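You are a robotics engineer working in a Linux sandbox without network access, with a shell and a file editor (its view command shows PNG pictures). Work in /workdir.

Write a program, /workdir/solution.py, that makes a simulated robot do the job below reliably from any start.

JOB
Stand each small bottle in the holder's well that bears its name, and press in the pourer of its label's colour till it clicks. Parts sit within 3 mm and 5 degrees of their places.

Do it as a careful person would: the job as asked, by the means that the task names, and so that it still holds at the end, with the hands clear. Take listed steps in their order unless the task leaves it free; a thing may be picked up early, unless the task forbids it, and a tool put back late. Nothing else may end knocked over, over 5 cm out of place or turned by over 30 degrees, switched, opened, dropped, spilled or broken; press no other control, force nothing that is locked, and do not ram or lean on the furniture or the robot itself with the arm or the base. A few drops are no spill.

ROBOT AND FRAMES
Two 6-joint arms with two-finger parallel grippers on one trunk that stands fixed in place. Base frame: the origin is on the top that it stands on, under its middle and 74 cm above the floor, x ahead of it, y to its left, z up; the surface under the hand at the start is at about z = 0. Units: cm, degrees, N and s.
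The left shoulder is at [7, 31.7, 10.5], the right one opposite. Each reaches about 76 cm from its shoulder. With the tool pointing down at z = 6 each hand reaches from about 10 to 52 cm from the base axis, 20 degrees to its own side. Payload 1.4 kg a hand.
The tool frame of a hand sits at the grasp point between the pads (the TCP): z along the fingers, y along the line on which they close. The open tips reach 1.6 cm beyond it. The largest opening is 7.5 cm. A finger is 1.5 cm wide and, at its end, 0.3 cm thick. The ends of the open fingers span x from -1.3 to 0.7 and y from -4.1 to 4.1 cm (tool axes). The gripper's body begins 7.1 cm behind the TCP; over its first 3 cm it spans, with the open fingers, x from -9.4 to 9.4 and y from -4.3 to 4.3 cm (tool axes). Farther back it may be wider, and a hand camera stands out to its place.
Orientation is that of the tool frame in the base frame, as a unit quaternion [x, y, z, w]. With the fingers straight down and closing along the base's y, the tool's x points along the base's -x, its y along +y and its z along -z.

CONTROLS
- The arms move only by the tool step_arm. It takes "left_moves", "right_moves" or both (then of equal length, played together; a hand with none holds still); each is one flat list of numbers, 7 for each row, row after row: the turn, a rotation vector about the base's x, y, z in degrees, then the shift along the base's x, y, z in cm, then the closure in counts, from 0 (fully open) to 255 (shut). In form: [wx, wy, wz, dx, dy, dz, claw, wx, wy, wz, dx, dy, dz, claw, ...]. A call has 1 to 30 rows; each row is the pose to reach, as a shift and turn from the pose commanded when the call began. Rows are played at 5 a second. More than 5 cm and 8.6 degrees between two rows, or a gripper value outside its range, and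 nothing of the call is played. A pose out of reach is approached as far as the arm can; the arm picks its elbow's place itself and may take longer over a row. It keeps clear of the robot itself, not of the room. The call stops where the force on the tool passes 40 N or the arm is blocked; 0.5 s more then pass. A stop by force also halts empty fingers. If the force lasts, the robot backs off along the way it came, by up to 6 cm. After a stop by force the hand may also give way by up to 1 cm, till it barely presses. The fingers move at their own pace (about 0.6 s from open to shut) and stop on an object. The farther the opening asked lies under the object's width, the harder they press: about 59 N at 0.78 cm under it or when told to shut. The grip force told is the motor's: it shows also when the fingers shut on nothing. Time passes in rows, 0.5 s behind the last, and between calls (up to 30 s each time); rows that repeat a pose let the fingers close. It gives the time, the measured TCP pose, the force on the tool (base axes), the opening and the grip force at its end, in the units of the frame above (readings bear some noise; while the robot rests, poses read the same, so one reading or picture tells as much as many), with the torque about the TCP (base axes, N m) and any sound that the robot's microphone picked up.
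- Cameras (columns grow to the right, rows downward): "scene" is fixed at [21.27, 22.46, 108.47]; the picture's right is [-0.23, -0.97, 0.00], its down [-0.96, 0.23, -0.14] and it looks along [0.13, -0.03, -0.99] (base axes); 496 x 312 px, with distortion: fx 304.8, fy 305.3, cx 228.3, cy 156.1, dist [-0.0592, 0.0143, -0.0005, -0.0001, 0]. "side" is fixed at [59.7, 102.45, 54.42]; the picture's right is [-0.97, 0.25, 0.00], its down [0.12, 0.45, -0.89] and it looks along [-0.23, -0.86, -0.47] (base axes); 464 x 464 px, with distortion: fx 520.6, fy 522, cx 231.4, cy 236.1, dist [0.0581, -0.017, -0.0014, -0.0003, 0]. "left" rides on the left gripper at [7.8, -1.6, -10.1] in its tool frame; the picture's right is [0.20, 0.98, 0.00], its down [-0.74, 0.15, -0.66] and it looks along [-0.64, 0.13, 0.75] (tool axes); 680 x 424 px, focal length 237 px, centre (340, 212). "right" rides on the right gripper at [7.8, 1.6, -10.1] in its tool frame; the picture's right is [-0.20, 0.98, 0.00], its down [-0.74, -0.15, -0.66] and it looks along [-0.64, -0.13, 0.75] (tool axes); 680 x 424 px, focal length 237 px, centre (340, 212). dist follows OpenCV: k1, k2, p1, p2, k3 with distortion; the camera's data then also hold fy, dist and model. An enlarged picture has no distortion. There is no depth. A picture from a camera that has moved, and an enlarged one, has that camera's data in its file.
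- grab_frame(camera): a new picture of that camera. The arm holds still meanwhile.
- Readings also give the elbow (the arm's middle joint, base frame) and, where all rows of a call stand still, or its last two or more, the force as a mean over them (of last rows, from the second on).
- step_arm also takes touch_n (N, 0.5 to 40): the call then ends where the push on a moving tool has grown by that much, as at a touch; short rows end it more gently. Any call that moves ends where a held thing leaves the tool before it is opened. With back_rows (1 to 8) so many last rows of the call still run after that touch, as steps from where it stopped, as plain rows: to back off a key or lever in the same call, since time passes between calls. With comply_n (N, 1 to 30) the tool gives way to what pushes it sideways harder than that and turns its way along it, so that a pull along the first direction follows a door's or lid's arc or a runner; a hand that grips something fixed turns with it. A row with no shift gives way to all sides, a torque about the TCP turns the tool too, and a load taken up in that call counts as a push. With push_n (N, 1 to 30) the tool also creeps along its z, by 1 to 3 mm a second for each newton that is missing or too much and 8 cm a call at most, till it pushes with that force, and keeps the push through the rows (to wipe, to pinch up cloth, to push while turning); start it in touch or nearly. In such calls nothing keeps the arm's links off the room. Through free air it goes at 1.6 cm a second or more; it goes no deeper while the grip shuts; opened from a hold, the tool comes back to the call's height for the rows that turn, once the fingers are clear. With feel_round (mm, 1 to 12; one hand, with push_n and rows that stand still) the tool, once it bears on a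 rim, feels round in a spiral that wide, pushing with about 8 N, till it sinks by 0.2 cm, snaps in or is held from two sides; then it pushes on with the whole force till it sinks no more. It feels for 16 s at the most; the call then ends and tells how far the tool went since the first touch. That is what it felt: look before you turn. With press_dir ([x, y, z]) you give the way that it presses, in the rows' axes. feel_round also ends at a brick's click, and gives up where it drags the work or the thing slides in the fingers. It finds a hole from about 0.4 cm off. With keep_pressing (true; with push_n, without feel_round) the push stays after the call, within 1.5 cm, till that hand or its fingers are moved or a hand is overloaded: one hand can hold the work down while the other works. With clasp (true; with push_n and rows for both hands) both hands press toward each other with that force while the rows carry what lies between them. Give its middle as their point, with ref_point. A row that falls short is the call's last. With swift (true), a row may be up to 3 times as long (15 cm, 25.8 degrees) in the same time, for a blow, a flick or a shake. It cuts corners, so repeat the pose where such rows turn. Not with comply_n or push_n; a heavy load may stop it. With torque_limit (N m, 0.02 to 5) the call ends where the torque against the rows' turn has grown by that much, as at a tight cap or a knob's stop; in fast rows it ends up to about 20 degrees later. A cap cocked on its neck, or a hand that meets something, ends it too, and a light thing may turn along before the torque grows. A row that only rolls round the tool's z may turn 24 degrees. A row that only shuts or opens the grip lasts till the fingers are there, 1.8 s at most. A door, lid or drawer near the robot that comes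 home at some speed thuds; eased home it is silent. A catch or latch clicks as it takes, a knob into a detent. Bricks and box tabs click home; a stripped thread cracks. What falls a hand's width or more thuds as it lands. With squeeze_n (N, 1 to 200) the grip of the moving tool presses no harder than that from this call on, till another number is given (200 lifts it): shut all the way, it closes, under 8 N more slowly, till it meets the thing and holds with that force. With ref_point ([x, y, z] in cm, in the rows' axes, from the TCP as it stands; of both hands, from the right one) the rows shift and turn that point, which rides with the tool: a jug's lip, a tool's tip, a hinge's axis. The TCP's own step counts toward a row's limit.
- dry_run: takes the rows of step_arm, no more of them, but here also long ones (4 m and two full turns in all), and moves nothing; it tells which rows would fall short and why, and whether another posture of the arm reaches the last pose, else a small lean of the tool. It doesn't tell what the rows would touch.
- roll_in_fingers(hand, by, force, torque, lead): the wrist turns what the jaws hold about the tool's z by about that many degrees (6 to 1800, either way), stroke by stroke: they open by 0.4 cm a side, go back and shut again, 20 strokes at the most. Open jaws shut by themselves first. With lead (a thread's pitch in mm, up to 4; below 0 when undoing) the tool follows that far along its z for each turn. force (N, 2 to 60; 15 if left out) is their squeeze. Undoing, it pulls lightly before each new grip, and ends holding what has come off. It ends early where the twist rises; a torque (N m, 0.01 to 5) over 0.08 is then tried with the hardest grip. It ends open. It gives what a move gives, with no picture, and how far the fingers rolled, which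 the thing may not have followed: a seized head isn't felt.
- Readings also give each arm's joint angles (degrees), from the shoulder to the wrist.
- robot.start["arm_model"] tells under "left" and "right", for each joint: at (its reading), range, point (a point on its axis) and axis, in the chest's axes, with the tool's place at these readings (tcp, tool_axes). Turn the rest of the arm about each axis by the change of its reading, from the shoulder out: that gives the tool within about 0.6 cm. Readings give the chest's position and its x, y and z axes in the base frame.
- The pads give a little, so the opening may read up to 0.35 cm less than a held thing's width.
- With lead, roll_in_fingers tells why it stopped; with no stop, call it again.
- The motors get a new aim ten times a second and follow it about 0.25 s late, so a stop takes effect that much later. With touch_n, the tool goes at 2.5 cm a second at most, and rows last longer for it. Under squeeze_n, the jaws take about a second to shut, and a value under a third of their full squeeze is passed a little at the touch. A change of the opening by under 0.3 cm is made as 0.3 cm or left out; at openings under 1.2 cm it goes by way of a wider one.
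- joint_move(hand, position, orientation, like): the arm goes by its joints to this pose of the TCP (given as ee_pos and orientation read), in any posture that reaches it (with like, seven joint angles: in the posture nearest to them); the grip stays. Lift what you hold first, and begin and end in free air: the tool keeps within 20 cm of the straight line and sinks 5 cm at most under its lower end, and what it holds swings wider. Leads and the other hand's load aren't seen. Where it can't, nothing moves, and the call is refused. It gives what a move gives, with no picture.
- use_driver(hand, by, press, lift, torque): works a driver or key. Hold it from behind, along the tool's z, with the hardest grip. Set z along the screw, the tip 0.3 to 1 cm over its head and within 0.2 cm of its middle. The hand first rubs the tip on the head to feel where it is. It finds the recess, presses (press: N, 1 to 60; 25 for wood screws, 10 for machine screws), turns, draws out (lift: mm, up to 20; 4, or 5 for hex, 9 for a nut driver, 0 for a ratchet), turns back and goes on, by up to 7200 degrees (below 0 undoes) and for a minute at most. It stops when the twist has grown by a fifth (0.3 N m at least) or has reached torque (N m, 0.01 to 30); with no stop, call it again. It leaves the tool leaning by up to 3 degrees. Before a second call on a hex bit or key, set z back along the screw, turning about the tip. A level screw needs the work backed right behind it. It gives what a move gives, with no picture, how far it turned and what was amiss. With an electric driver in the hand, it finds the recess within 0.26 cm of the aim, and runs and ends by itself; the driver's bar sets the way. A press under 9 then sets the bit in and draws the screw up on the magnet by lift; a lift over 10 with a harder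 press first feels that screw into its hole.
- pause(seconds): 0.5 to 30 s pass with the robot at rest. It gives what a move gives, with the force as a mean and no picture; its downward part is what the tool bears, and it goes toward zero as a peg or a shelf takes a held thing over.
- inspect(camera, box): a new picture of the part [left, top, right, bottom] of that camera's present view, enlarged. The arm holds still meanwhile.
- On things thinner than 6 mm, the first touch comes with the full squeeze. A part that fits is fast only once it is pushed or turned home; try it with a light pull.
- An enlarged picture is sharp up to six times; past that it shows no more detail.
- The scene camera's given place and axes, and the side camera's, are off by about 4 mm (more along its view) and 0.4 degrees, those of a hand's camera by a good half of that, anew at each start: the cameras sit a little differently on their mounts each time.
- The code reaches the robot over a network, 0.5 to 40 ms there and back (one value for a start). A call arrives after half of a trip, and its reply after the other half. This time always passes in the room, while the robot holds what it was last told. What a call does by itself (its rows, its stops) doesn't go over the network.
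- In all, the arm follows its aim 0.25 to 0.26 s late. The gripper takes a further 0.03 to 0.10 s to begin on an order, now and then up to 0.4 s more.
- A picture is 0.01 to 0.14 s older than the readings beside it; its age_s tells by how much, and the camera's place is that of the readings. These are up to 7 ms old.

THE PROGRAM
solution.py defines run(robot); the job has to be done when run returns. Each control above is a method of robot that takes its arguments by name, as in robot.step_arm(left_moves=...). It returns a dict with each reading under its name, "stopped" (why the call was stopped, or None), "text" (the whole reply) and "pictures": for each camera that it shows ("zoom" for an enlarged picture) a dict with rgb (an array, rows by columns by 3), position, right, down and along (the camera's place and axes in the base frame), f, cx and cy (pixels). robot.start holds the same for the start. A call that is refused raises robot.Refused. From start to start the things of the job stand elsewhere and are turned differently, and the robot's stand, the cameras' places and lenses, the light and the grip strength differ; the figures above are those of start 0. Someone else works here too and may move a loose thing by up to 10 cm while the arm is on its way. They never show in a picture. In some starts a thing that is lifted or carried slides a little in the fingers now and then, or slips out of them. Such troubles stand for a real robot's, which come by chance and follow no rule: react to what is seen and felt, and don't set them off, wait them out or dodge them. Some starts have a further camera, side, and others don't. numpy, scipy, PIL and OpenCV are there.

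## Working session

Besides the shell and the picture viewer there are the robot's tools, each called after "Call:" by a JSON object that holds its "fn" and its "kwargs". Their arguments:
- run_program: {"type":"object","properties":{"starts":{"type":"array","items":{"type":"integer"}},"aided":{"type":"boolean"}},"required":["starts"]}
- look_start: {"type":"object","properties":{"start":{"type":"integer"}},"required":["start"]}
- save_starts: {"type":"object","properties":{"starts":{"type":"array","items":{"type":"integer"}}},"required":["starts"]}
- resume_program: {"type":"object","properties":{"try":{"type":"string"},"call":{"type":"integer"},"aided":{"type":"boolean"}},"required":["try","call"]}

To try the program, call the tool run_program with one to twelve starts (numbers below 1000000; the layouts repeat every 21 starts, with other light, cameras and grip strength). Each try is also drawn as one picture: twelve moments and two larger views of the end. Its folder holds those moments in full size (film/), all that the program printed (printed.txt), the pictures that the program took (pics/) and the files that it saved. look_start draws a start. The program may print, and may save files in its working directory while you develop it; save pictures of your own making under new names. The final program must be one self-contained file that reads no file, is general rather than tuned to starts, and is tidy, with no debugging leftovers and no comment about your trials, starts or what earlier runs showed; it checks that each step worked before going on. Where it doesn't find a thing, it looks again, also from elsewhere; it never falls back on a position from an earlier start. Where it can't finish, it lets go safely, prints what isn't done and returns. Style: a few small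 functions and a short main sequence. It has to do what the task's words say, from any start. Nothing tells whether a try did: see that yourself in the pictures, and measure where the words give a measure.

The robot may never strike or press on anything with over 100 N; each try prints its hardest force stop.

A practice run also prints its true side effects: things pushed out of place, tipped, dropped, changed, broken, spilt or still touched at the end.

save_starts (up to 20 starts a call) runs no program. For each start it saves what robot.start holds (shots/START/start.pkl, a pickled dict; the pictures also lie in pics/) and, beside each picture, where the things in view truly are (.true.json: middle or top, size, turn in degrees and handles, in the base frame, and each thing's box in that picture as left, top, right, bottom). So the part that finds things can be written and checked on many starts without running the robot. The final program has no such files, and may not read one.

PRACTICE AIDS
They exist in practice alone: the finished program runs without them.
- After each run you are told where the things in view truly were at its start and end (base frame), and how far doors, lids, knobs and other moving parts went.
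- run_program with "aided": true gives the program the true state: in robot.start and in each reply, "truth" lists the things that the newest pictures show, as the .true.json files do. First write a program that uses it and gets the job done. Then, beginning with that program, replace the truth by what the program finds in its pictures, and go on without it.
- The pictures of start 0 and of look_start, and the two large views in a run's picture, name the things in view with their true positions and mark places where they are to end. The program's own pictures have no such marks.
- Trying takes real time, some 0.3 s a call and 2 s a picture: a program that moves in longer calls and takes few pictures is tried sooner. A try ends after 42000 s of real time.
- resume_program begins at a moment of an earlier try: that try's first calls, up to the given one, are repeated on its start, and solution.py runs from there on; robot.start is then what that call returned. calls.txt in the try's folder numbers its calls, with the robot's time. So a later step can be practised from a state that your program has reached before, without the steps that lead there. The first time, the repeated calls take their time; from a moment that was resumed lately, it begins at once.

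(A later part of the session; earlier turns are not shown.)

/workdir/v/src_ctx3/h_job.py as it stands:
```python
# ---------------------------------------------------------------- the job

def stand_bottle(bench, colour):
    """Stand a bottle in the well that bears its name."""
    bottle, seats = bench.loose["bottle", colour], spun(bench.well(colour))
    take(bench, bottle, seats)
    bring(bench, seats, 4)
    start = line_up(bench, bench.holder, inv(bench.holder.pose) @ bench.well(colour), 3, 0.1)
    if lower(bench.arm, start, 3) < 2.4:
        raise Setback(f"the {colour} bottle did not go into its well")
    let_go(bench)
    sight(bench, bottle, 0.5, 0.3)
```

```bash
cd /workdir; cat src/d_seeing.py
```

```text
# ---------------------------------------------------------------- seeing

HUES = {  # hue, its tolerance, and the saturations between which the shade comes in
    "blue": (221, 25, 0.2, 0.4), "green": (115, 38, 0.15, 0.35), "red": (358, 9, 0.35, 0.55),
    "orange": (23, 7, 0.42, 0.68), "wood": (34, 8, 0.15, 0.3)}
GRAZING = np.sin(np.radians(22))  # a face that is seen at less than this mirrors the room


def likeness(rgb, shade):
    """How well each pixel shows a shade, from 0 to 1."""
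    h, s, v = cv2.split(cv2.cvtColor(rgb, cv2.COLOR_RGB2HSV))
    if shade == "dark":
        return ramp(v, 0.55, 0.15) * ramp(s * v, 0.12, 0.05)
    if shade == "slate":
        red, _, blue = cv2.split(rgb)
        return ramp((red - blue) / (red + blue + 0.15), 0.14, 0.02) * ramp(v, 0.65, 0.42) * ramp(s * v, 0.2, 0.12)
    if shade == "paper":
        return ramp(v, 0.4, 0.75) * ramp(s, 0.4, 0.25)
    hue, width, pale, full = HUES[shade]
    like = ramp(np.abs((h - hue + 180) % 360 - 180), width + 7, width) * ramp(s, pale, full) * ramp(v, 0.04, 0.1)
    return like * np.minimum(1.6 * v, 1 + v / 2) if shade == "wood" else like


class View:
    """A picture with its camera."""

    def __init__(self, picture):
        self.rgb = picture["rgb"].astype(np.float32) / 255
        self.size = np.array(self.rgb.shape[1::-1])
        axes = np.array([picture["right"], picture["down"], picture["along"]]).T
        self.pose = pose(picture["position"], Rotation.from_matrix(axes).as_matrix())
        self.f = np.array([picture["f"], picture.get("fy", picture["f"])])
        self.centre = np.array([picture["cx"], picture["cy"]]) - 0.5
        self.bend = picture.get("dist", (0, 0))
        self.blurred = {}

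    def pixels(self, local):
        """Pixels of points that are given in the camera's frame."""
        xy = local[..., :2] / np.maximum(local[..., 2:], 0.01)
        r2 = np.minimum((xy ** 2).sum(-1, keepdims=True), 2)
        return self.centre + self.f * xy * (1 + self.bend[0] * r2 + self.bend[1] * r2 ** 2)

    def project(self, points):
        return self.pixels(apply(inv(self.pose), points))

    def holds(self, uv, margin=0):
        return ((uv >= margin) & (uv <= self.size - 1 - margin)).all(-1)

    def sample(self, uv, blur):
        if blur not in self.blurred:
            self.blurred[blur] = cv2.GaussianBlur(self.rgb, (0, 0), blur)
        return cv2.remap(self.blurred[blur], uv.astype(np.float32), None, cv2.INTER_LINEAR,
                         borderMode=cv2.BORDER_REPLICATE)

    def tint(self, points, shade):
        uv = self.project(points)
        return likeness(self.sample(uv, 1.0), shade) * self.holds(uv)


def borders(corners, uv, form):
    """The two ends of each piece of a patch's outline, and a pixel on its inner side."""
    if form in ("solid", "hole"):
        a = cv2.convexHull(uv.astype(np.float32), returnPoints=False).ravel()
        return a, np.roll(a, -1), (uv[a] + np.sign((form == "solid") - 0.5) * (uv.mean(0) - uv[a]))
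    rings = np.arange(len(corners)).reshape(2, -1)
    middles, pieces = corners[rings].mean(1), []
    facets = (corners[rings[0]] + corners[np.roll(rings[0], -1)]) / 2
    front = ((facets - middles[0]) * facets).sum(1) < 0
    for end, other in ((0, 1), (1, 0)):
        if form == "drum" and unit(middles[other] - middles[end]) @ unit(middles[end]) > GRAZING:
            shown, inside = ~front, uv[rings[end]].mean(0) + 0 * uv[rings[end]]
        else:
            shown, inside = front, uv[rings[other]]
        pieces.append((rings[end, shown], np.roll(rings[end], -1)[shown], inside[shown]))
    sides = front != np.roll(front, 1)
    pieces.append((*rings[:, sides], uv.mean(0) + 0 * uv[rings[0, sides]]))
    return map(np.concatenate, zip(*pieces))


def find_edges(view, corners, reach, shade, form, roughness):
    """Seek a patch's edge within reach cm of its outline; corners are in the camera's frame.

    Gives a function from the corners to the edge's misses, and a weight for each miss.
    """
    uv = view.pixels(corners)
    if corners[:, 2].min() < 1 or (uv.max(0) < 0).any() or (uv.min(0) > view.size).any():
        return None
    a, b, inside = borders(corners, uv, form)
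    lengths = norm(uv[b] - uv[a], axis=1) + 1e-6
    marks = np.arange(2, lengths.sum(), max(4, lengths.sum() / 120))
    k = np.searchsorted(np.cumsum(lengths), marks)
    back = ((np.cumsum(lengths)[k] - marks) / lengths[k])[:, None]
    spots = uv[a[k]] * back + uv[b[k]] * (1 - back)
    k, back, spots = (values[view.holds(spots, 4)] for values in (k, back, spots))
    if not len(k):
        return None
    a, b = a[k], b[k]
    outward = unit(uv[b] - uv[a])[:, ::-1] * [1, -1]
    outward *= np.sign((outward * (uv[a] - inside[k])).sum(1, keepdims=True))
    span = reach * view.f[0] / corners[:, 2].mean()
    step = max(1, round(span / 10))
    half = max(2, int(span / step))
    rgb = view.sample(spots[:, None] + step * np.arange(-half - 3, half + 4)[:, None] * outward[:, None], 0.7 * step)
    like = likeness(rgb, shade)
    contrast = norm(rgb[:, 4:-2] - rgb[:, 2:-4], axis=2) / (norm(rgb[:, 3:-3], axis=2) + 0.15)
    score = contrast * np.clip((like[:, :-6] + like[:, 1:-5] - like[:, 5:-1] - like[:, 6:]) / 2, 0, 1)
    best = np.clip((score * np.exp(-0.7 * np.linspace(-1, 1, 2 * half + 1) ** 2)).argmax(1), 1, 2 * half - 1)
    low, peak, high = (contrast[range(len(best)), best + i] for i in (-1, 0, 1))
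    shift = best - half + np.clip((high - low) / np.maximum(4 * peak - 2 * low - 2 * high, 1e-6), -1, 1)
    found, scatter = (spots * outward).sum(1) + step * shift, max(0.6, span / 6, span * roughness / reach)

    def misses(moved):
        uv = view.pixels(moved)
        return (((uv[a] * back + uv[b] * (1 - back)) * outward).sum(1) - found) / scatter

    return misses, ramp(score[range(len(best)), best], 0.01, 0.05)


def fit_outlines(views, things, arrange, spread, reaches):
    """Fit unknowns x, expected within spread of zero, to the things' outlines in the views.

    arrange(x) gives the cameras' poses and the things' poses. Returns x, its covariance and, for each view
    and thing, the share of each patch's outline that was seen where it belongs.
    """
    spread = np.array(spread, float)
    patches = [outlines(thing) for thing in things]
    keys = [(v, t, p) for v in range(len(views)) for t in range(len(things)) for p in range(len(patches[t]))]

    def corners(x, wanted):
        cameras, poses = arrange(x)
        seen_from = [[inv(C) @ T for T in poses] for C in cameras]
        return [apply(seen_from[v][t], patches[t][p].corners) for v, t, p in wanted]

    x, firmness = np.zeros(len(spread)), np.diag(spread ** -2)
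    shares = [np.zeros((len(views), len(p))) for p in patches]
    for reach in reaches:
        edges = {(v, t, p): find_edges(views[v], c, reach, *patches[t][p][1:])
                 for (v, t, p), c in zip(keys, corners(x, keys))}
        edges = {key: edge for key, edge in edges.items() if edge}
        if not edges:
            return x, inv(firmness), shares
        tried = np.array([np.concatenate([misses(c) for (misses, _), c in zip(edges.values(), corners(x + d, edges))])
                          for d in np.r_[np.zeros((1, len(x))), 1e-3 * np.eye(len(x))]])
        miss, slope = tried[0], (tried[1:] - tried[0]).T / 1e-3
        trust, step = np.concatenate([weight for _, weight in edges.values()]), np.zeros(len(x))
        for width in (6, 4, 3, 2, 1.5, 1.5):
            weight = 0.25 * trust / (1 + ((miss + slope @ step) / width) ** 2) ** 2
            firmness = slope.T @ (slope * weight[:, None]) + np.diag(spread ** -2)
            step = -np.linalg.solve(firmness, slope.T @ (weight * miss) + x / spread ** 2)
        x = x + step
    hits = np.split(trust * (np.abs(miss + slope @ step) < 2.5), np.cumsum([len(w) for _, w in edges.values()]))
    for (v, t, p), hit in zip(edges, hits):
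        shares[t][v, p] = hit.sum() / max(len(hit), 12)
    return x, inv(firmness), shares


def narrowing(reach, last):
    return np.r_[reach, np.geomspace(reach, last, 6), last]


def locate(views, thing, spread, reach, last=0.15):
    """Fit one thing's pose, with the cameras where they are; gives the shares of its outlines seen."""
    x, _, shares = fit_outlines(views, [thing], lambda x: ([v.pose for v in views], [moved(thing, x)]),
                                spread, narrowing(reach, last))
    thing.pose = moved(thing, x)
    return shares[0]


GRID = np.stack(np.meshgrid(np.arange(-20, 100.0), np.arange(-90, 90.0), [0.0], indexing="ij"), -1)[:, :, 0]


def scan(views, probes, yaws):
    """The pose on the table at which probes (x, y, z, shade, weight) score best."""
    maps = {(z, shade): sum(view.tint(GRID + z * UP, shade) for view in views)
            for z, shade in {probe[2:4] for probe in probes}}
    best = (-np.inf, None)
    for yaw in yaws:
        turn = pose(turn=yaw * UP)
        score = sum(weight * np.roll(maps[z, shade], -np.rint(apply(turn, (x, y, 0))[:2]).astype(int), (0, 1))
                    for x, y, z, shade, weight in probes)
        if score.max() > best[0]:
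            best = (score.max(), pose(GRID.reshape(-1, 3)[score.argmax()]) @ turn)
    return best[1]


def match(views, corners, shade, poses, lid=None):
    """For each pose, how well the views show a patch's shade inside its outline, but for a lid, and not round it."""
    ways, score = ring(1, 0, corners=12)[:, :2], np.zeros(len(poses))
    for view in views:
        seen = inv(view.pose) @ poses
        middle = apply(seen, [corners.mean(0)])[:, 0]
        shown = np.flatnonzero(view.holds(view.pixels(middle)) & (middle[:, 2] > 5))
        if len(shown):
            uv = view.pixels(apply(seen[shown], corners))
            rim = np.take_along_axis(uv, (ways @ uv.transpose(0, 2, 1)).argmax(2)[..., None], 1)
            inner = np.hstack([rim + share * (uv.mean(1, keepdims=True) - rim) for share in (0.15, 0.35, 0.6)])
            outer = rim + ways * 0.5 * view.f[0] / middle[shown, 2, None, None]
            bare = np.ones(inner.shape[:2])
            if lid is not None:
                bare = (inner @ ways.T > (view.pixels(apply(seen[shown], lid)) @ ways.T).max(1)[:, None]).any(2)
            inside = (likeness(view.sample(inner, 0.7), shade) * bare).sum(1) / np.maximum(bare.sum(1), 12)
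            score[shown] += np.maximum(inside - likeness(view.sample(outer, 0.7), shade).mean(1), 0) ** 2
    return score


def spout_match(views, poses):
    """For each pose of a pourer, along how many cm of its spout the views show an edge on both sides."""
    score = 0
    for view in views:
        local = apply(inv(view.pose) @ poses, SPOUT)
        uv, scale = view.pixels(local), view.f[0] / np.maximum(local[..., 2:], 5)
        along, step, edges = np.gradient(uv, axis=1), max(1, round(0.12 * scale.mean())), []
        for across in (unit(along)[..., ::-1] * [side, -side] for side in (-1, 1)):
            inner, outer = (view.sample(uv + across * (SPOUT_RADII * scale + d), 0.7 * step) for d in (-step, step))
            edges.append(ramp(norm(inner - outer, axis=-1) / (norm(inner + outer, axis=-1) / 2 + 0.15), 0, 0.15))
        score += ((np.min(edges, 0) - 0.4) * view.holds(uv) * norm(along / scale, axis=-1)).sum(1)
    return score


def shifted(T, shifts):
    poses = np.tile(T, (len(shifts), 1, 1))
    poses[:, :3, 3] += shifts
    return poses


def turn_spout(views, pourer):
    """Turn a pourer about its axis till its bent spout lies where these and earlier views show it."""
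    poses = pourer.pose @ np.array([pose(turn=spin * UP) for spin in range(0, 360, 10)])
    votes = pourer.votes + spout_match(views, poses)
    best = np.where(apply(poses, SPOUT)[:, -1, 2] > 0.35, votes, -np.inf).argmax()
    pourer.pose, pourer.votes = poses[best], np.roll(votes, -best)


def likely_places(views, corners, shade, points, count, lid=None):
    """The few points, well apart, about which a patch is seen best."""
    if len(points):
        points = points[np.max([view.tint(points[None] + corners.mean(0), shade)[0] for view in views], 0) > 0.15]
    score = match(views, corners, shade, shifted(pose(), points), lid)
    while count and score.max(initial=0) > 0.05:
        best, count = points[score.argmax()], count - 1
        score[norm(points - best, axis=1) < 3] = 0
        near = best + cuboid(*[np.linspace(-0.75, 0.75, 7)] * 2, [0])
        yield near[match(views, corners, shade, shifted(pose(), near), lid).argmax()]


def spot_bottle(views, colour, places, others):
    """The bottle of this colour that the views show best at one of the places, and how sure that is."""
    found = [(None, 0)]
    label = outlines(Thing("bottle", pose(), colour))[0].corners[::2]
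    places = places[np.min([distance(other, places + 3.3 * UP) for other in others], 0) > 1.9]
    for place in likely_places(views, label, colour, places, 3, label[len(label) // 2:]):
        bottle = Thing("bottle", pose(place), colour)
        if min(distance(other, place + UP * 2) for other in others if other.kind == "holder") < 2:
            bottle.pose[2, 3] = WELL_FLOOR
        shares = locate(views, bottle, (1, 1, 0.01, 0.01, 0.01, 0.01), 1, 0.3)
        found.append((bottle, (shares[:, 0] ** 2 + shares[:, 0] * shares[:, 1]).sum()))
    return max(found, key=lambda pair: pair[1])


def pourer_match(views, colour, poses):
    collar, cork = (patch.corners[::3] for patch in outlines(Thing("pourer", pose(), colour)))
    return match(views, collar, colour, poses) + match(views, cork, "dark", poses) + 0.1 * spout_match(views, poses)


def spot_pourer(views, colour, places, others):
    """The same for a pourer, in any of the ways in which it can rest among the others."""
    found = [(None, 0)]
    collar = outlines(Thing("pourer", pose(), colour))[0].corners[::3]
    ball = np.r_[ring(1.3, 0, corners=8), ring(0.9, 0.9, corners=8), ring(0.9, -0.9, corners=8)]
    for height, lean in RESTS:
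        points = places + height * UP
        room = np.min([distance(other, points) for other in others], 0)
        points = points[(room > 0.3) & (room < (np.inf if height < 2 else 3))]
        for point in likely_places(views, ball, colour, points, 2):
            poses = np.array([pose(point, yaw * UP) @ pose(turn=(0, lean, 0)) @ pose(-COLLAR * UP, spin * UP)
                              for yaw in range(0, 360, 12 if lean else 360) for spin in range(0, 360, 60)])
            pourer = Thing("pourer", poses[pourer_match(views, colour, poses).argmax()], colour)
            shares = locate(views, pourer, (0.5, 0.5, 0.1, 1, 1, 6), 0.6, 0.2)
            turn_spout(views, pourer)
            filled = [match([view], collar, colour, pourer.pose[None])[0] for view in views]
            found.append((pourer, (shares[:, 0] ** 2 * (0.7 + 0.6 * shares[:, 1])) @ filled))
    return max(found, key=lambda pair: pair[1])


def spot_block(views, *_):
    """The same for the black block with its row of holes."""
    probes = [(x, y, BLOCK_TOP, "slate", 1) for x in (-9, -5, 0, 5, 9) for y in (-2, 0, 2)]
    probes += [(x, y, BLOCK_TOP, "slate", -1) for x in (-9, -5, 0, 5, 9) for y in (-4, 4)]
    probes += [(x, y, BLOCK_TOP, "slate", -1) for x in (-11.5, 11.5) for y in (-1, 1)]
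    block = Thing("block", scan(views, probes, range(0, 180, 4)))
    return block, (locate(views, block, (2, 2, 0.01, 0.01, 0.01, 8), 1.5, 0.3)[:, 0] ** 2).sum()


SPOTTERS = {"bottle": spot_bottle, "pourer": spot_pourer, "block": spot_block}
```

```bash
cd /workdir; cat src/e_looking.py src/f_bench.py
```

```text
# ---------------------------------------------------------------- looking

def box_round(view, point, radius):
    """The box in a whole picture that holds a ball, moved in from the picture's borders."""
    local = apply(inv(view.pose), point)
    half = np.clip(radius * view.f[0] * norm(local) / local[2] ** 2 / view.size[1], 1 / 12, 0.49) * view.size
    middle = np.clip(view.pixels(local), half, view.size - half)
    return [int(b) for b in (*(middle - half), *(middle + half))]


def hand_views(arm, *balls):
    """The hand camera's whole picture, and an enlarged one of each ball (point, radius)."""
    views = [View(arm.robot.grab_frame(camera=arm.hand)["pictures"][arm.hand])]
    views[0].pose = arm.tool() @ arm.lens
    for point, radius in balls:
        box = box_round(views[0], point, radius)
        views.append(View(arm.robot.inspect(camera=arm.hand, box=box)["pictures"]["zoom"]))
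        views[-1].pose = views[0].pose
    return views


def look(arm, views, spreads, hand_spread, reach, last=0.1):
    """Correct the hand's pose, and those of things, by the hand camera's views.

    spreads tells for each thing how far it may be off (None: not at all); for the load, in the tool's axes.
    Gives the shares of each thing's outlines that were seen, and the covariance of the hand's pose.
    """
    things, tool = list(spreads), arm.tool()
    loose = [thing for thing in things if spreads[thing] is not None]

    def changed(x):
        changes = dict(zip(loose, x[6:].reshape(-1, 6)))
        return {thing: moved(thing, changes[thing]) if thing in changes else thing.pose for thing in things}

    def arrange(x):
        hand = nudged(tool, x[:6])
        return [hand @ arm.lens] * len(views), [hand @ T if t is arm.load else T for t, T in changed(x).items()]

    spread = np.concatenate([np.repeat(hand_spread, 3)] + [spreads[thing] for thing in loose])
    x, covariance, shares = fit_outlines(views, things, arrange, spread, narrowing(reach, last))
    for thing, T in changed(x).items():
        thing.pose = T
    arm.drift = arm.drift @ inv(tool) @ nudged(tool, x[:6])
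    for view in views:
        view.pose = arm.tool() @ arm.lens
    return dict(zip(things, shares)), covariance[:6, :6]


def leaning(place, heading, lean, roll=0, sideways=0):
    """A tool pose whose fingers point down, swung toward a heading by lean."""
    return (pose(place, heading * UP) @ pose(turn=(0, -lean, 0)) @ pose(turn=(sideways, 0, 0))
            @ pose(turn=roll * UP) @ pose(turn=(0, 180, 0)))


def lookout(arm, heading, reach=16, height=24, lean=24, roll=0, sideways=0):
    """Joint angles that hold the hand above everything on the table."""
    place = apply(pose([*arm.base[:2, 3], 0], heading * UP), (reach, 0, height))
    return arm.solve(leaning(place, heading, lean, roll, sideways))


def find_holder(views):
    probes = [(x + dx, -4.65, HOLDER_TOP, colour, 1) for x, colour in zip(WELLS, COLOURS) for dx in (-3, 0, 3)]
    probes += [(x, y, HOLDER_TOP, "wood", 0.3) for x in (-16.5, -8.5, 0, 8.5, 16.5) for y in (-2, 0.5, 3)]
    probes += [(x, -1, HOLDER_TOP, colour, -1) for x, colour in zip(WELLS, COLOURS) if colour != "orange"]
    return Thing("holder", scan(views, probes, range(-180, 1, 3)), COLOURS)


def find_leaflet(views, holder):
    heights = [(15.1 * share, 26.5 * share) for share in (0.06, 0.3, 0.6)]
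    probes = [(x, y, z, "paper", 1) for x in (-19.5, -10, 0, 10, 19.5) for y, z in heights]
    probes += [(x, y, z, "paper", -1) for x in (-22.5, 22.5) for y, z in heights]
    probes += [(x, -1.5, 0, "paper", -1) for x in (-19.5, -10, 0, 10, 19.5)]
    facing = np.degrees(np.arctan2(holder.pose[1, 0], holder.pose[0, 0]))
    leaflet = Thing("leaflet", scan(views, probes, facing + np.arange(-45, 46, 3)))
    locate(views, leaflet, (2, 2, 0.3, 0.3, 0.3, 4), 2, 0.4)
    return leaflet


def fit_errors(arm, views, sightings):
    """Fit the camera's place on the hand to the fingers in its views, and the arm's errors to its sightings."""
    lens = arm.lens
    x = fit_outlines(views, [Thing("fingers", pose())], lambda x: ([nudged(lens, x)] * len(views), [pose()]),
                     [0.25] * 6, narrowing(0.7, 0.12))[0]
    arm.lens, arm.drift = nudged(lens, x * [1, 1, 1, 0, 0, 0]), np.eye(4)
    spread = np.repeat([2.5, 2.5, 0.8, 0.12, 0.3], 3)

    def misses(x):
        arm.errors = x * spread
        return np.concatenate([x] + [firmness @ gap(arm.tool(q), camera @ inv(arm.lens))
                                     for q, camera, firmness in sightings])

    arm.errors = least_squares(misses, np.zeros(15), loss="soft_l1", f_scale=3).x * spread


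def calibrate(arm, holder, things):
    """Find the arm's errors by looking at the holder from several postures."""
    middle = holder.pose[:3, 3]
    heading, reach = heading_of(arm, middle), norm((middle - arm.base[:3, 3])[:2])
    views, sightings = [], []
    for turn, nearer, lean, roll, sideways in ((0, 12, 24, 0, 0), (20, 4, 25, -80, 0), (15, 8, 30, -30, -30),
                                               (0, 14, 50, 0, 0), (-15, 8, 30, 30, 30), (-20, 4, 25, 80, 0)):
        goal = lookout(arm, heading + turn, max(reach - nearer, 18), 22, lean, roll, sideways)
        if arm.clearance(goal[None], things, FULL_OPENING)[0] > 1.5:
            travel(arm, goal, things)
            views += hand_views(arm)
            look(arm, views[-1:], {holder: None}, (1.5, 4), 3, 0.5)
            shares, covariance = look(arm, views[-1:], {holder: None}, (1.5, 4), 0.6, 0.2)
            if shares[holder].sum() > 3:
                firmness = np.linalg.cholesky(inv(covariance + np.diag(np.repeat([0.05, 0.15], 3) ** 2))).T
                sightings.append((arm.q, views[-1].pose, firmness))
            fit_errors(arm, views, sightings)
    if len(sightings) < 3:
        raise Setback("the hand camera does not show the holder")


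TOUR = ((40, 22, 24, -80), (30, 22, 24, 0), (0, 22, 24, -40), (-30, 22, 24, 0),  # turn, reach, lean and roll
        (-60, 34, 15, 105), (-50, 22, 24, 105), (-20, 22, 24, 80), (10, 28, 24, 80))


class Bench:
    """The arm that does the work, and what is known of the things round it."""

    def __init__(self, robot):
        self.robot, self.overview = robot, View(robot.start["pictures"]["scene"])
        self.arm = self.holder = None
        self.fixed, self.loose, self.scene_error = [Thing("pole", pose())], {}, 0

    def around(self, *but):
        """All that is in the way."""
        return [t for t in (TABLE, *self.fixed, *self.loose.values()) if t not in but and t is not self.arm.load]

    def well(self, colour):
        """The pose of a bottle that stands in the well with its name."""
        return self.holder.pose @ pose((WELLS[COLOURS.index(colour)], 0, WELL_FLOOR))

    def full_wells(self):
        """The bottles that are yet to stand in the wells, as they will."""
        return [Thing("bottle", self.well(c), c) for c in COLOURS if not self.placed(self.loose.get(("bottle", c)))]

    def in_well(self, thing, colours=COLOURS):
        return any(norm((thing.middle() - self.well(colour)[:3, 3])[:2]) < WELL_RADIUS for colour in colours)

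    def placed(self, thing):
        """Whether a bottle stands in its well, or a pourer's cork is in its bottle."""
        if thing is None or thing is self.arm.load or thing.kind == "block":
            return False
        home = self.well(thing.colour) @ (SEAT if thing.kind == "pourer" else pose())
        x, y, z = (thing.pose - home)[:3, 3]
        return np.hypot(x, y) < 1 and abs(z) < 1.7 and tilt(thing.pose) < 25

    def clicked(self, pourer):
        return any(norm((spot - self.well(pourer.colour)[:3, 3])[:2]) < 4 for spot in self.arm.clicks)

    def from_above(self, point, radius):
        view = View(self.robot.inspect(camera="scene", box=box_round(self.overview, point, radius))["pictures"]["zoom"])
        view.pose = raised(view.pose, -self.scene_error)
        return view

    def prepare(self):
        """Swing the arms aside, find the holder and the leaflet, and learn the errors of the nearer arm."""
        arms = [Arm(self.robot, hand) for hand in ("left", "right")]
        for arm in arms:
            here = arm.tool()[:3, 3]
            arm.glide(arm.tool(lookout(arm, heading_of(arm, here), norm((here - arm.base[:3, 3])[:2]), lean=28)), 3)
        for aside in (45, 90, 0):
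            for arm in arms:
                travel(arm, lookout(arm, -arm.side * aside), [CROWD, *self.fixed])
            whole = [View(self.robot.grab_frame(camera="scene")["pictures"]["scene"])]
            self.holder = holder = find_holder(whole)
            views = [self.from_above(apply(holder.pose, (x, -1, 3)), 9) for x in (-8, 8)]
            locate(views, holder, (2, 2, 1, 0.01, 0.01, 4), 1.5, 0.3)
            labels = locate(views, holder, (2, 2, 1, 0.01, 0.01, 4), 0.3, 0.12)[:, ::3].max(0)
            if (labels > 0.4).sum() >= 3:
                self.scene_error, holder.pose[2, 3] = holder.pose[2, 3], 0
                self.arm, idle = sorted(arms, key=lambda arm: norm((arm.base - holder.pose)[:2, 3]))
                self.fixed += [holder, find_leaflet(whole, holder),
                               Thing("arm", pose([*idle.base[:2, 3], 0], idle.q[0] * UP))]
                return calibrate(self.arm, holder, [CROWD, *self.around()])
        raise Setback("the holder with its four names was not found")

    def tour(self, shift):
        """Views of the whole work area: from the hand all round, and from above while the arm is aside."""
        arm, things, views = self.arm, [CROWD, *self.around()], []
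        heading = heading_of(arm, self.holder.pose[:3, 3]) + shift
        for turn, reach, lean, roll in TOUR:
            goals = np.array([lookout(arm, heading + arm.side * share * turn, reach + more, 24, lean, arm.side * roll)
                              for share in (1, 0.8, 0.6) for more in (0, -5, 5)])
            free = arm.clearance(goals, things, FULL_OPENING) > 2
            if free.any():
                travel(arm, goals[free.argmax()], things)
                views += hand_views(arm)
                look(arm, views[-1:], {self.holder: None}, (0.2, 0.4), 0.8, 0.25)
                arm.drift = np.eye(4)
            if turn in (40, -60):
                opposite = pose([*arm.base[:2, 3], 0], (heading - 31 * arm.side * np.sign(turn)) * UP)
                views += [self.from_above(apply(opposite, (r, 0, 0)), 19) for r in (22, 48)]
        return views

    def survey(self, doubted=None):
        """Find all things anew that are not known to be in place; look again from elsewhere while one is missing."""
        views, places = [], GRID[norm(GRID - self.arm.base[:3, 3], axis=-1) < 80]
        kept = {key: thing for key, thing in self.loose.items() if thing is not doubted and self.placed(thing)}
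        for shift in (0, 18, -18):
            views += self.tour(shift)
            self.loose = {}
            for kind, colour in [("block", None), *itertools.product(("bottle", "pourer"), COLOURS)]:
                thing, sureness = kept.get((kind, colour)), np.inf
                if not thing:
                    thing, sureness = SPOTTERS[kind](views, colour, places, self.around(TABLE))
                if sureness > 1:
                    self.loose[kind, colour] = thing
            if len(self.loose) == 9:
                break
```

```bash
cd /workdir; cat src/g_moves.py
```

```text
# ---------------------------------------------------------------- taking and setting down

BACK = {"bottle": 8, "pourer": 6}  # how far the hand stands off before and after a hold
WEIGHT = {"bottle": 3, "pourer": 0.2}
PLAY = {"bottle": 0.1, "pourer": 0.08}  # how well a thing is lined up with its place
MARGINS = {"bottle": (1.05,), "pourer": (1.1, 0.6, 0.3)}  # between an open finger and the thing

# A way to hold a thing: a round part's pose in the thing's frame and in the tool's, its width, and a cost.
Grip = namedtuple("Grip", "part held width cost")


def pourer_grips(part, depth, width, cost, rolls=(0, 180)):
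    """At a roll of 0 the camera is on the cork's side."""
    return [Grip(part, pose(depth * UP) @ inv(leaning((0, 0, 0), 0, lean, roll)), width, cost + abs(lean - 70) / 40)
            for roll in rolls for lean in (70, 30, 40, 50, 60, 80, 90, 100, 110, 120, 130)]


BOTTLE_GRIPS = [Grip(pose(height * UP), inv(leaning((0, 0, 0), 0, lean)), width, cost + abs(lean - 28) / 40)
                for height, width, cost in ((6.6, 5.4, 0), (11, 2.5, 2)) for lean in (28, 12, 20, 36, 44, 52, 60, 68)]
CORK_IN_SIGHT = pourer_grips(pose(COLLAR * UP), 0.6, 3, 0, [0]) + pourer_grips(pose(COLLAR * UP), 1.1, 3, 1, [0])
POURER_GRIPS = (CORK_IN_SIGHT + pourer_grips(pose(COLLAR * UP), 0.6, 3, 0, [180])
                + pourer_grips(pose(COLLAR * UP), 1.1, 3, 1, [180]) + pourer_grips(pose(0.9 * UP), 1.0, 1.5, 2)
                + pourer_grips(pose((0.25, 0, 5.2), (0, 16, 0)), 0.9, 0.7, 4)
                + pourer_grips(pose((0.8, 0, 6.6), (0, 28, 0)), 1.0, 0.6, 4.5)
                + pourer_grips(pose((0.8, 0, 6.6), (0, 28, 0)), 1.3, 0.6, 9))
ASTRIDE = [Grip(pose(6.1 * UP), pose((0, aside, 0)) @ inv(leaning((0, 0, 0), 0, lean, roll)), 1.2 + 2 * abs(aside),
                abs(lean - 10) / 5 + 4 * abs(aside))  # the tips are 1 cm over the collar
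           for aside in (0, -0.55, 0.55) for lean in (4, 10, 16, 22, 28, 36) for roll in range(-90, 91, 30)]
Grasp = namedtuple("Grasp", "cost grip tool opening", defaults=(np.inf, None, None, None))


def spun(T, angles=range(0, 360, 10)):
    """Poses of a round thing turned about its axis; at 0 its x points as far down as it can."""
    y = unit(np.cross(T[:3, 2], [0.02, 0, -1]))
    return pose(T[:3, 3], np.c_[np.cross(y, T[:3, 2]), y, T[:3, 2]]) @ np.array([pose(turn=a * UP) for a in angles])


def appraise(arm, tools, kind, opening, things):
    """A cost for each tool pose at which the hand is to take or leave a thing; infinite where it cannot."""
    ways = [tools @ pose(-back * UP) for back in (0, 1, 3, BACK[kind])] + [raised(tools, 2), raised(tools, 4)]
    qs = np.array([arm.solve(way) for way in ways])
    costs, able = np.full(len(tools), np.inf), (slack(qs) > -2).all(0) & (np.abs(qs - qs[0]).max((0, 2)) < 50)
    able[able] = arm.clearance(qs[0, able], [TABLE], opening) > 0.15
    if able.any():
        qs = qs[:, able]
        room = arm.clearance(qs.reshape(-1, 6), things, opening).reshape(len(ways), -1).min(0)
        strain = (2 * ramp(slack(qs[0]), 12, 0) + 4 * ramp(slack(qs).min(0), 6, -2)
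                  + (qs[0, :, 4] / 50) ** 2 + (qs[0, :, 5] / 120) ** 2)
        costs[able] = np.where(room > -0.25, 1.5 * ramp(room, 2, 0) + 8 * ramp(room, 0.5, -0.25) + strain, np.inf)
    return costs


def choose_grasp(arm, thing, grips, others, destinations=None, inertia=0):
    """The best way to take a thing so that it can be left at one of the destinations.

    inertia is the cost of turning the hand away from where it stands.
    """
    best, margins = Grasp(), MARGINS[thing.kind]
    for grip in sorted(grips, key=lambda grip: grip.cost):
        if grip.cost >= best.cost:
            break
        tools = spun(thing.pose @ grip.part) @ inv(grip.held)
        tools = tools[arm.clearance(arm.solve(tools), [thing], grip.width + 2 * margins[-1]) > 0.05]
        if not len(tools):
            continue
        costs = np.array([appraise(arm, tools, thing.kind, grip.width + 2 * m, others) + 0.5 / m for m in margins])
        costs += inertia * (np.degrees(Rotation.from_matrix((inv(arm.tool()) @ tools)[:, :3, :3]).magnitude()) > 15)
        margin, tool = np.unravel_index(costs.argmin(), costs.shape)
        cost, held = grip.cost + costs.min(), inv(tools[tool]) @ thing.pose
        if cost < best.cost and destinations is not None:
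            cost += appraise(arm, destinations @ inv(held), thing.kind, grip.width + 2, others).min()
        if cost < best.cost and all(arm.admits(tools[tool] @ pose(-back * UP)) for back in (0, BACK[thing.kind])):
            best = Grasp(cost, grip, tools[tool], grip.width + 2 * margins[margin])
    return best


def rest_on(holder, pourer, view):
    """A picture tells depth poorly: shift a pourer along the view, and tip it, till it is out of the wood."""
    points, radii = np.r_[SPOUT, [0.6 * UP]], np.r_[SPOUT_RADII[:, 0], 0.7]
    ray = unit(view.pose[:3, 3] - pourer.middle())

    def changed(x):
        return moved(pourer, np.r_[0.3 * x[0] * ray, 4 * np.cross(ray, x[1:])])

    def misses(x):
        return np.r_[x, 20 * np.minimum(distance(holder, apply(changed(x), points)) - radii, 0)]

    pourer.pose = changed(least_squares(misses, np.zeros(4)).x)


def refine(bench, thing, spread):
    """Correct a thing's pose, its neighbours' and the hand's by a look; gives the views and its outlines' shares."""
    spreads = {bench.holder: None}
    for other in bench.loose.values():
        if distance(other, thing.middle()) < 6:
            spreads[other] = (0.1, 0.1, 0.03, 0.1, 0.1, 0.1) if bench.placed(other) else (0.3, 0.3, 0.03, 0.1, 0.1, 2)
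    if thing.kind == "bottle":
        spreads[thing] = (spread, spread, 0.03, 0.5, 0.5, 0.1)
    elif bench.placed(thing):
        spreads[thing] = (0.1, 0.1, 0.4, 3, 3, 0.1)
    elif thing.middle()[2] < 2:
        spreads[thing] = (spread, spread, 0.03, 0.5, 0.5, 10 * spread)
    else:
        spreads[thing] = (spread, spread, spread, 3, 3, 0.1 + tilt(thing.pose) / 10)
    views = hand_views(bench.arm, (thing.middle(), spread + (6.5 if thing.kind == "bottle" else 4.5)))
    return views, look(bench.arm, views, spreads, (0.25, 0.4), 1.5 * spread)[0][thing].max(0)


def sight(bench, thing, spread):
    """Look at a thing from close by, and seek it round about if it does not fit; gives the views."""
    placed = bench.placed(thing)
    views, shares = refine(bench, thing, spread)
    if not placed and shares[:2 if thing.kind == "pourer" and spread > 0.3 else 1].min() < 0.35:
        places = GRID[norm((GRID - thing.middle())[..., :2], axis=-1) < (12 if shares[0] < 0.35 else 2)]
        rival, sureness = SPOTTERS[thing.kind](views, thing.colour, places, bench.around(thing, TABLE))
        if sureness > 0.3 and (shares[0] < 0.35 or np.diff(pourer_match(views, thing.colour,
                                                                        np.array([thing.pose, rival.pose]))) > 0.5):
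            thing.pose, thing.votes = rival.pose, 0
            views, shares = refine(bench, thing, 0.5)
    if shares[0] < 0.35:
        raise Setback(f"the {thing} is not where it was")
    if thing.kind == "pourer":
        rest_on(bench.holder, thing, views[0])
    return views


def reach_for(bench, thing, grips, destinations=None):
    """Put the open fingers round a thing, looking at it again on the way; gives the grip."""
    arm, stand_off = bench.arm, pose(-BACK[thing.kind] * UP)
    for attempt in range(5):
        _, grip, tool, opening = choose_grasp(arm, thing, grips, bench.around(thing, TABLE), destinations, attempt)
        if not grip:
            raise NoWay(f"there is no way to reach the {thing}")
        arm.grip(opening)
        miss = gap(arm.tool(), tool @ stand_off)
        if attempt and norm(miss[:3]) < 3 and norm(miss[3:]) < 16:
            break
        travel(arm, arm.solve(tool @ stand_off), bench.around())
        views = sight(bench, thing, 0.7)
        if thing.kind == "pourer":
            turn_spout(views, thing)
    else:
        raise Setback(f"the hand found no good stand at the {thing}")
    arm.glide(tool @ pose(-2.5 * UP), 1.2)
    arm.settle(tool @ pose(-2.5 * UP), 0.25, 2)
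    sight(bench, thing, 0.3)
    planned, tool = tool, aligned(tool @ grip.held, thing.pose @ grip.part) @ inv(grip.held)
    if norm(gap(planned, tool) * [1, 1, 1, 0.1, 0.1, 0.1]) > 1.3:
        raise Setback(f"the {thing} has moved")
    tight = opening - grip.width < 2
    for back in (2.5, 1.7, 0.9, 0) if tight else (2.5, 0):
        arm.settle(tool @ pose(-back * UP), 0.1 if tight else 0.2, 4)
    return grip


def take(bench, thing, grips, destinations):
    """Grip a thing and lift it."""
    arm = bench.arm
    grip = reach_for(bench, thing, grips, destinations)
    arm.grip(0)
    if arm.opening < 0.2 or abs(arm.opening - grip.width) > 0.6:
        raise Setback(f"the fingers missed the {thing}")
    thing.pose = inv(arm.tool()) @ thing.pose
    thing.pose[1, 3] -= (thing.pose @ grip.part)[1, 3]
    arm.load, arm.burden = thing, WEIGHT[thing.kind]
    arm.glide(raised(arm.tool(), 4), 1)


def bring(bench, destinations, height, tolls=0):
    """Bring the load to hover over the best of the destinations, and give that one."""
    arm, load = bench.arm, bench.arm.load
    costs = appraise(arm, raised(destinations, 0.4) @ inv(load.pose), load.kind, arm.opening + 2, bench.around(TABLE))
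    costs += tolls + norm((destinations - arm.held())[:, :2, 3], axis=1) / 40
    if not np.isfinite(costs.min()):
        raise Setback(f"the {load} cannot be brought to its place as it is held")
    goal = raised(destinations[costs.argmin()], height) @ inv(load.pose)
    if load.kind == "bottle":
        carry(arm, goal, bench.around())
    else:
        travel(arm, arm.solve(goal), bench.around())
    return destinations[costs.argmin()]


def watch(bench, host, reach):
    """See how the load lies in the fingers, and where it is to go in; tells whether both were seen."""
    arm, load, before = bench.arm, bench.arm.load, bench.arm.load.pose
    doubt = 0.1 if host and host.kind == "bottle" else 0.3  # a level view tells depth worse than the joints do
    spreads = {bench.holder: None, load: doubt * np.array([1, 0.25, 1, 4, 6, 4])}
    if host:
        spreads.setdefault(host, (0.05, 0.05, 0.02, 0.2, 0.2, 0.01))
    views = hand_views(arm, (apply(arm.held(), 5 * UP), 7) if load.kind == "bottle" else (apply(arm.held(), -UP), 5.5))
    shares = look(arm, views, spreads, (doubt, 2 * doubt), reach)[0]
    if shares[load].max() < 0.3:
        load.pose = before
    return min(shares[thing].max() for thing in (load, host or load)) >= 0.3


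def line_up(bench, host, hover, within):
    """Hold the load at a pose in the host's frame, as the camera shows it; gives that pose in the base frame."""
    arm = bench.arm
    for attempt in range(6):
        if not watch(bench, host, 0.4 if attempt else 1.0) and not watch(bench, host, 1.5):
            raise Setback(f"the {arm.load} or its place is not seen")
        goal = aligned(arm.held(), host.pose @ hover)
        miss = gap(arm.held(), goal)
        if attempt and norm(miss * [1, 1, 0.3, 0.04, 0.04, 0]) < within * (1 + attempt / 4):
            break
        if norm(miss[:3]) > 0.7:
            arm.glide(goal @ inv(arm.load.pose), 1)
        arm.settle(goal, 0.7 * within, 4)
    return goal


def lower(arm, start, depth, forces=()):
    """Lower the load from the pose start till it bears on something, and urge it on; gives how far it went."""
    for down in np.arange(0.4, depth + 1.3, 0.4):
        arm.settle(raised(start, -down), 0, 1, 0)
        gone = (start - arm.held())[2, 3]
        if gone > depth or down - gone > 0.6:
            break
    for force in forces:
        if gone < depth - 0.3:
            arm.bear(arm.solve(raised(start, -gone - 0.1) @ inv(arm.load.pose)), force)
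            gone = (start - arm.held())[2, 3]
    return gone


def feed(bench, host, home, depth, enough):
    """Lower the load by depth into its home in the host, or till only enough is left, and let go of it.

    The camera is least sure along its view, so that is where the hand feels for the opening.
    """
    arm, load = bench.arm, bench.arm.load
    along = unit(apply(inv(host.pose) @ arm.tool(), arm.lens[:3, 3]) - home[:3, 3]) * [-1, -1, 0]
    for offset in (-0.05, 0.25, -0.35, 0.55, -0.65):
        start = line_up(bench, host, pose(depth * UP + offset * unit(along)) @ home, PLAY[load.kind])
        if lower(arm, start, depth - 0.1, (3, 5, 6, 6)) > depth - enough:
            arm.bear(arm.q, 0)
            watch(bench, host, 0.6)
            x, y, z = (arm.held() - host.pose @ home)[:3, 3]
            if np.hypot(x, y) < 0.9 and z < enough:
                return let_go(bench, raised(host.pose @ home, z if load.kind == "pourer" else 0))
        arm.burden = WEIGHT[load.kind]
        arm.glide(raised(start, 0.3) @ inv(load.pose), 0.5)
    raise Setback(f"the {load} did not go in")


def let_go(bench, place):
    """Open the fingers, draw the hand back and see that the load stays at its place."""
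    arm, load = bench.arm, bench.arm.load
    arm.bear(arm.q, 0)
    load.pose, arm.load = aligned(arm.held(), place), None
    arm.grip(min(arm.opening + 2.2, FULL_OPENING))
    arm.glide(arm.tool() @ pose(-BACK[load.kind] * UP))
    sight(bench, load, 0.5)


def free_places(bench, thing):
    """Poses in which a thing can be left on the table, and what it will cost to take it from there."""
    arm, others = bench.arm, bench.around(thing, TABLE) + bench.full_wells()
    rest, grip = (pose(), BOTTLE_GRIPS[0]) if thing.kind == "bottle" else (LYING, CORK_IN_SIGHT[0])
    spots = apply(bench.holder.pose, cuboid(range(-39, 40, 3), range(-21, 16, 3), [0]))
    ahead = unit((spots - arm.base[:3, 3])[:, :2]) @ unit((bench.holder.pose - arm.base)[:2, 3])
    spots = spots[(ahead > 0.35) & (norm(spots, axis=1) > 19) & (norm((spots - arm.base[:3, 3])[:, :2], axis=1) > 20)]
    room = np.min([distance(other, spots + UP) for other in others], 0)
    poses = np.array([pose(spot, (heading_of(arm, spot) + yaw) * UP) @ rest for spot in spots for yaw in (-85, 0, 85)])
    costs = appraise(arm, poses @ grip.part @ inv(grip.held), thing.kind, grip.width + 2.2, others).reshape(-1, 3)
    costs += np.where(room > 4.5, 5 * ramp(room, 10, 4) + norm(spots - thing.pose[:3, 3], axis=1) / 40, np.inf)[:, None]
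    best = [3 * spot + way for way in range(3) for spot in np.argsort(costs[:, way])[:6] if costs[spot, way] < np.inf]
    if not best:
        raise NoWay("there is no free place on the table")
    return np.concatenate([spun(T, range(0, 360, 15)) for T in poses[best]]), np.repeat(costs.ravel()[best], 24)
```

```bash
cd /workdir; cat src/h_job.py; cat tools/build.sh; cat tools/sub.py; cat tools/sum.sh
```

```text
# ---------------------------------------------------------------- the job

def set_aside(bench, thing):
    """Leave a thing at a free place on the table."""
    arm, (places, costs) = bench.arm, free_places(bench, thing)
    if not arm.load:
        take(bench, thing, BOTTLE_GRIPS if thing.kind == "bottle" else POURER_GRIPS, places)
    drops = (0, 0.8, 1.6)
    place = bring(bench, np.concatenate([raised(places, drop) for drop in drops]), 3,
                  np.concatenate([costs + 6 * drop for drop in drops]))
    watch(bench, None, 1.0)
    start = aligned(arm.held(), raised(place, 1))
    arm.glide(start @ inv(thing.pose), 1)
    lower(arm, start, 0.8)
    thing.votes = 0
    let_go(bench, raised(place, places[0, 2, 3] - place[2, 3]))


def stand(bench, bottle):
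    """Stand a bottle in the well that bears its name."""
    well = bench.well(bottle.colour)
    take(bench, bottle, BOTTLE_GRIPS, spun(well))
    bring(bench, spun(well), 4)
    feed(bench, bench.holder, inv(bench.holder.pose) @ well, HOLDER_TOP - WELL_FLOOR + 0.6, 0.7)


def insert(bench, pourer):
    """Put a pourer's cork into its bottle."""
    bottle = bench.loose["bottle", pourer.colour]
    bottle.pose = bench.well(bottle.colour)
    take(bench, pourer, CORK_IN_SIGHT, spun(bottle.pose @ SEAT))
    bring(bench, spun(bottle.pose @ SEAT), CORK + 2)
    feed(bench, bottle, SEAT, CORK + 0.4, 1.2)


def press(bench, pourer):
    """Press on a pourer's collar, on both sides of its spout, a little harder each time till it clicks."""
    arm, seat = bench.arm, bench.loose["bottle", pourer.colour].pose @ SEAT
    grip = reach_for(bench, pourer, ASTRIDE)
    arm.grip(grip.width + 0.2)
    touch = pose(apply(seat, 5.1 * UP), arm.tool()[:3, :3]) @ pose(-grip.held[:3, 3])
    arm.glide(touch, 0.5)
    q = arm.solve(raised(touch, -0.2))
    for force in range(6, 43, 4):
        arm.bear(q, force)
        if bench.clicked(pourer):
            break
    arm.bear(q, 0)
    pourer.pose = aligned(pourer.pose, seat)
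    arm.glide(raised(touch, 1))
    arm.grip(grip.width + 2.2)
    arm.glide(arm.tool() @ pose(-5 * UP))
    if not bench.clicked(pourer):
        raise Setback(f"the {pourer} did not click")
    sight(bench, pourer, 0.4)
    pourer.pose = aligned(pourer.pose, seat)


def awkward(bench, pourer):
    """Whether a pourer is in a well, or is much better set aside than taken straight to its bottle."""
    arm, others, seats = bench.arm, bench.around(pourer, TABLE), spun(bench.well(pourer.colour) @ SEAT)
    if bench.in_well(pourer):
        return True
    straight = choose_grasp(arm, pourer, CORK_IN_SIGHT, others + bench.full_wells(), seats).cost
    return straight > 5 and straight >= choose_grasp(arm, pourer, POURER_GRIPS, others).cost + 4


def open_steps(bench):
    """The steps that are worth trying now, the most fitting first."""
    parts = [thing for thing in bench.loose.values() if thing.kind != "block"]
    astray = [thing for thing in parts if not bench.placed(thing)]
    for thing in astray:
        if awkward(bench, thing) if thing.kind == "pourer" else bench.in_well(thing):
            yield set_aside, thing
    for thing in parts:
        if thing not in astray:
            if thing.kind == "pourer" and not bench.clicked(thing):
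                yield press, thing
            continue
        if thing.kind == "bottle" and not any(bench.in_well(other, [thing.colour]) for other in astray):
            yield stand, thing
        if thing.kind == "pourer" and bench.placed(bench.loose.get(("bottle", thing.colour))):
            yield insert, thing
        for other in sorted(astray, key=lambda other: distance(other, thing.middle()))[1:]:
            if distance(other, thing.middle()) < 8:
                yield set_aside, other


def back_out(bench):
    """Leave what is still held at a free place, or at least on what is under it, and draw the open hand back."""
    arm = bench.arm
    if arm.load and arm.opening > 0.2 and "left the tool" not in str(arm.reply["stopped"]):
        with suppress(Setback):
            arm.glide(raised(arm.tool(), 2.5), 1)
        for _ in range(2):
            with suppress(Setback):
                if arm.load:
                    return set_aside(bench, arm.load)
        with suppress(Setback):
            if arm.load and arm.opening > 0.2:
                lower(arm, arm.held(), 20)
    if arm.load:
        arm.load.pose, arm.load = arm.held(), None
    with suppress(Setback):
        arm.bear(arm.q, 0)
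        arm.grip(min(arm.opening + 3.5, FULL_OPENING))
        for _ in range(2):
            arm.glide(arm.tool() @ pose(-3 * UP))


def recover(bench, doubted):
    """After a setback: get the hand empty and clear, and look at everything anew."""
    for _ in range(3):
        back_out(bench)
        with suppress(Setback):
            return bench.survey(doubted)
    raise Setback("the hand cannot get clear to look round")


def advance(bench, tries):
    """Do the first open step that can be done; tells whether there was one."""
    for step, thing in open_steps(bench):
        if tries[step, str(thing)] < 5:
            try:
                step(bench, thing)
            except NoWay:
                continue
            except Setback as setback:
                print(f"Setback: {setback}.")
                recover(bench, thing)
            tries[step, str(thing)] += 1
            return True
    return False


def work(bench):
    tries = Counter()
    while advance(bench, tries):
        pass
    travel(bench.arm, lookout(bench.arm, heading_of(bench.arm, bench.holder.pose[:3, 3])), bench.around())


def report(bench):
    for colour in COLOURS:
        bottle, pourer = (bench.loose.get((kind, colour)) for kind in ("bottle", "pourer"))
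        if not bench.placed(bottle):
            print(f"Not done: the {colour} bottle is not in its well.")
        if not (bench.placed(pourer) and bench.clicked(pourer)):
            print(f"Not done: the {colour} pourer has not clicked into its bottle.")


def run(robot):
    bench = Bench(robot)
    try:
        bench.prepare()
        bench.survey()
        work(bench)
    except Setback as setback:
        print(f"Stopped: {setback}.")
    report(bench)
#!/bin/bash
# build.sh [extra files...]  -> solution.py
cd /workdir; cat src/*.py "$@" > solution.py; python3 -m py_compile solution.py && wc -l solution.py
def sub(f,a,b,n=1):
    f=f if '/' in f else __import__('glob').glob(f'/workdir/src/{f}*.py')[0]
    s=open(f).read();assert s.count(a)>=1,(f,a);open(f,'w').write(s.replace(a,b) if n==0 else s.replace(a,b,n))
def between(f,a,b,new):
    f=f if '/' in f else __import__('glob').glob(f'/workdir/src/{f}*.py')[0]
    s=open(f).read();i=s.index(a);j=s.index(b,i) if b else len(s);open(f,'w').write(s[:i]+new+s[j:])
#!/bin/bash
# sum.sh run... : one line per step
for d in "$@"; do echo "#### $d"; grep '^>> \(set_aside\|stand\|insert\|press\|back_out\)\|^!! \(set_aside\|stand\|insert\|press\|back_out\)\|^<< lower\|^== \|heard' $d/log.txt | sed 's/^<< lower [0-9.]*s \(.\{4\}\).*/ \1/; s/^== survey \([0-9]*s\).*/ [survey \1]/; s/^[0-9].*heard.: \(.*\)}/ \1/; s/^!! [a-z_]* / !!/; s/ pourer/P/g; s/ bottle/B/g' | cut -c1-110 | tr -d '\n' | sed 's/>>/ |/g'; echo; done
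```

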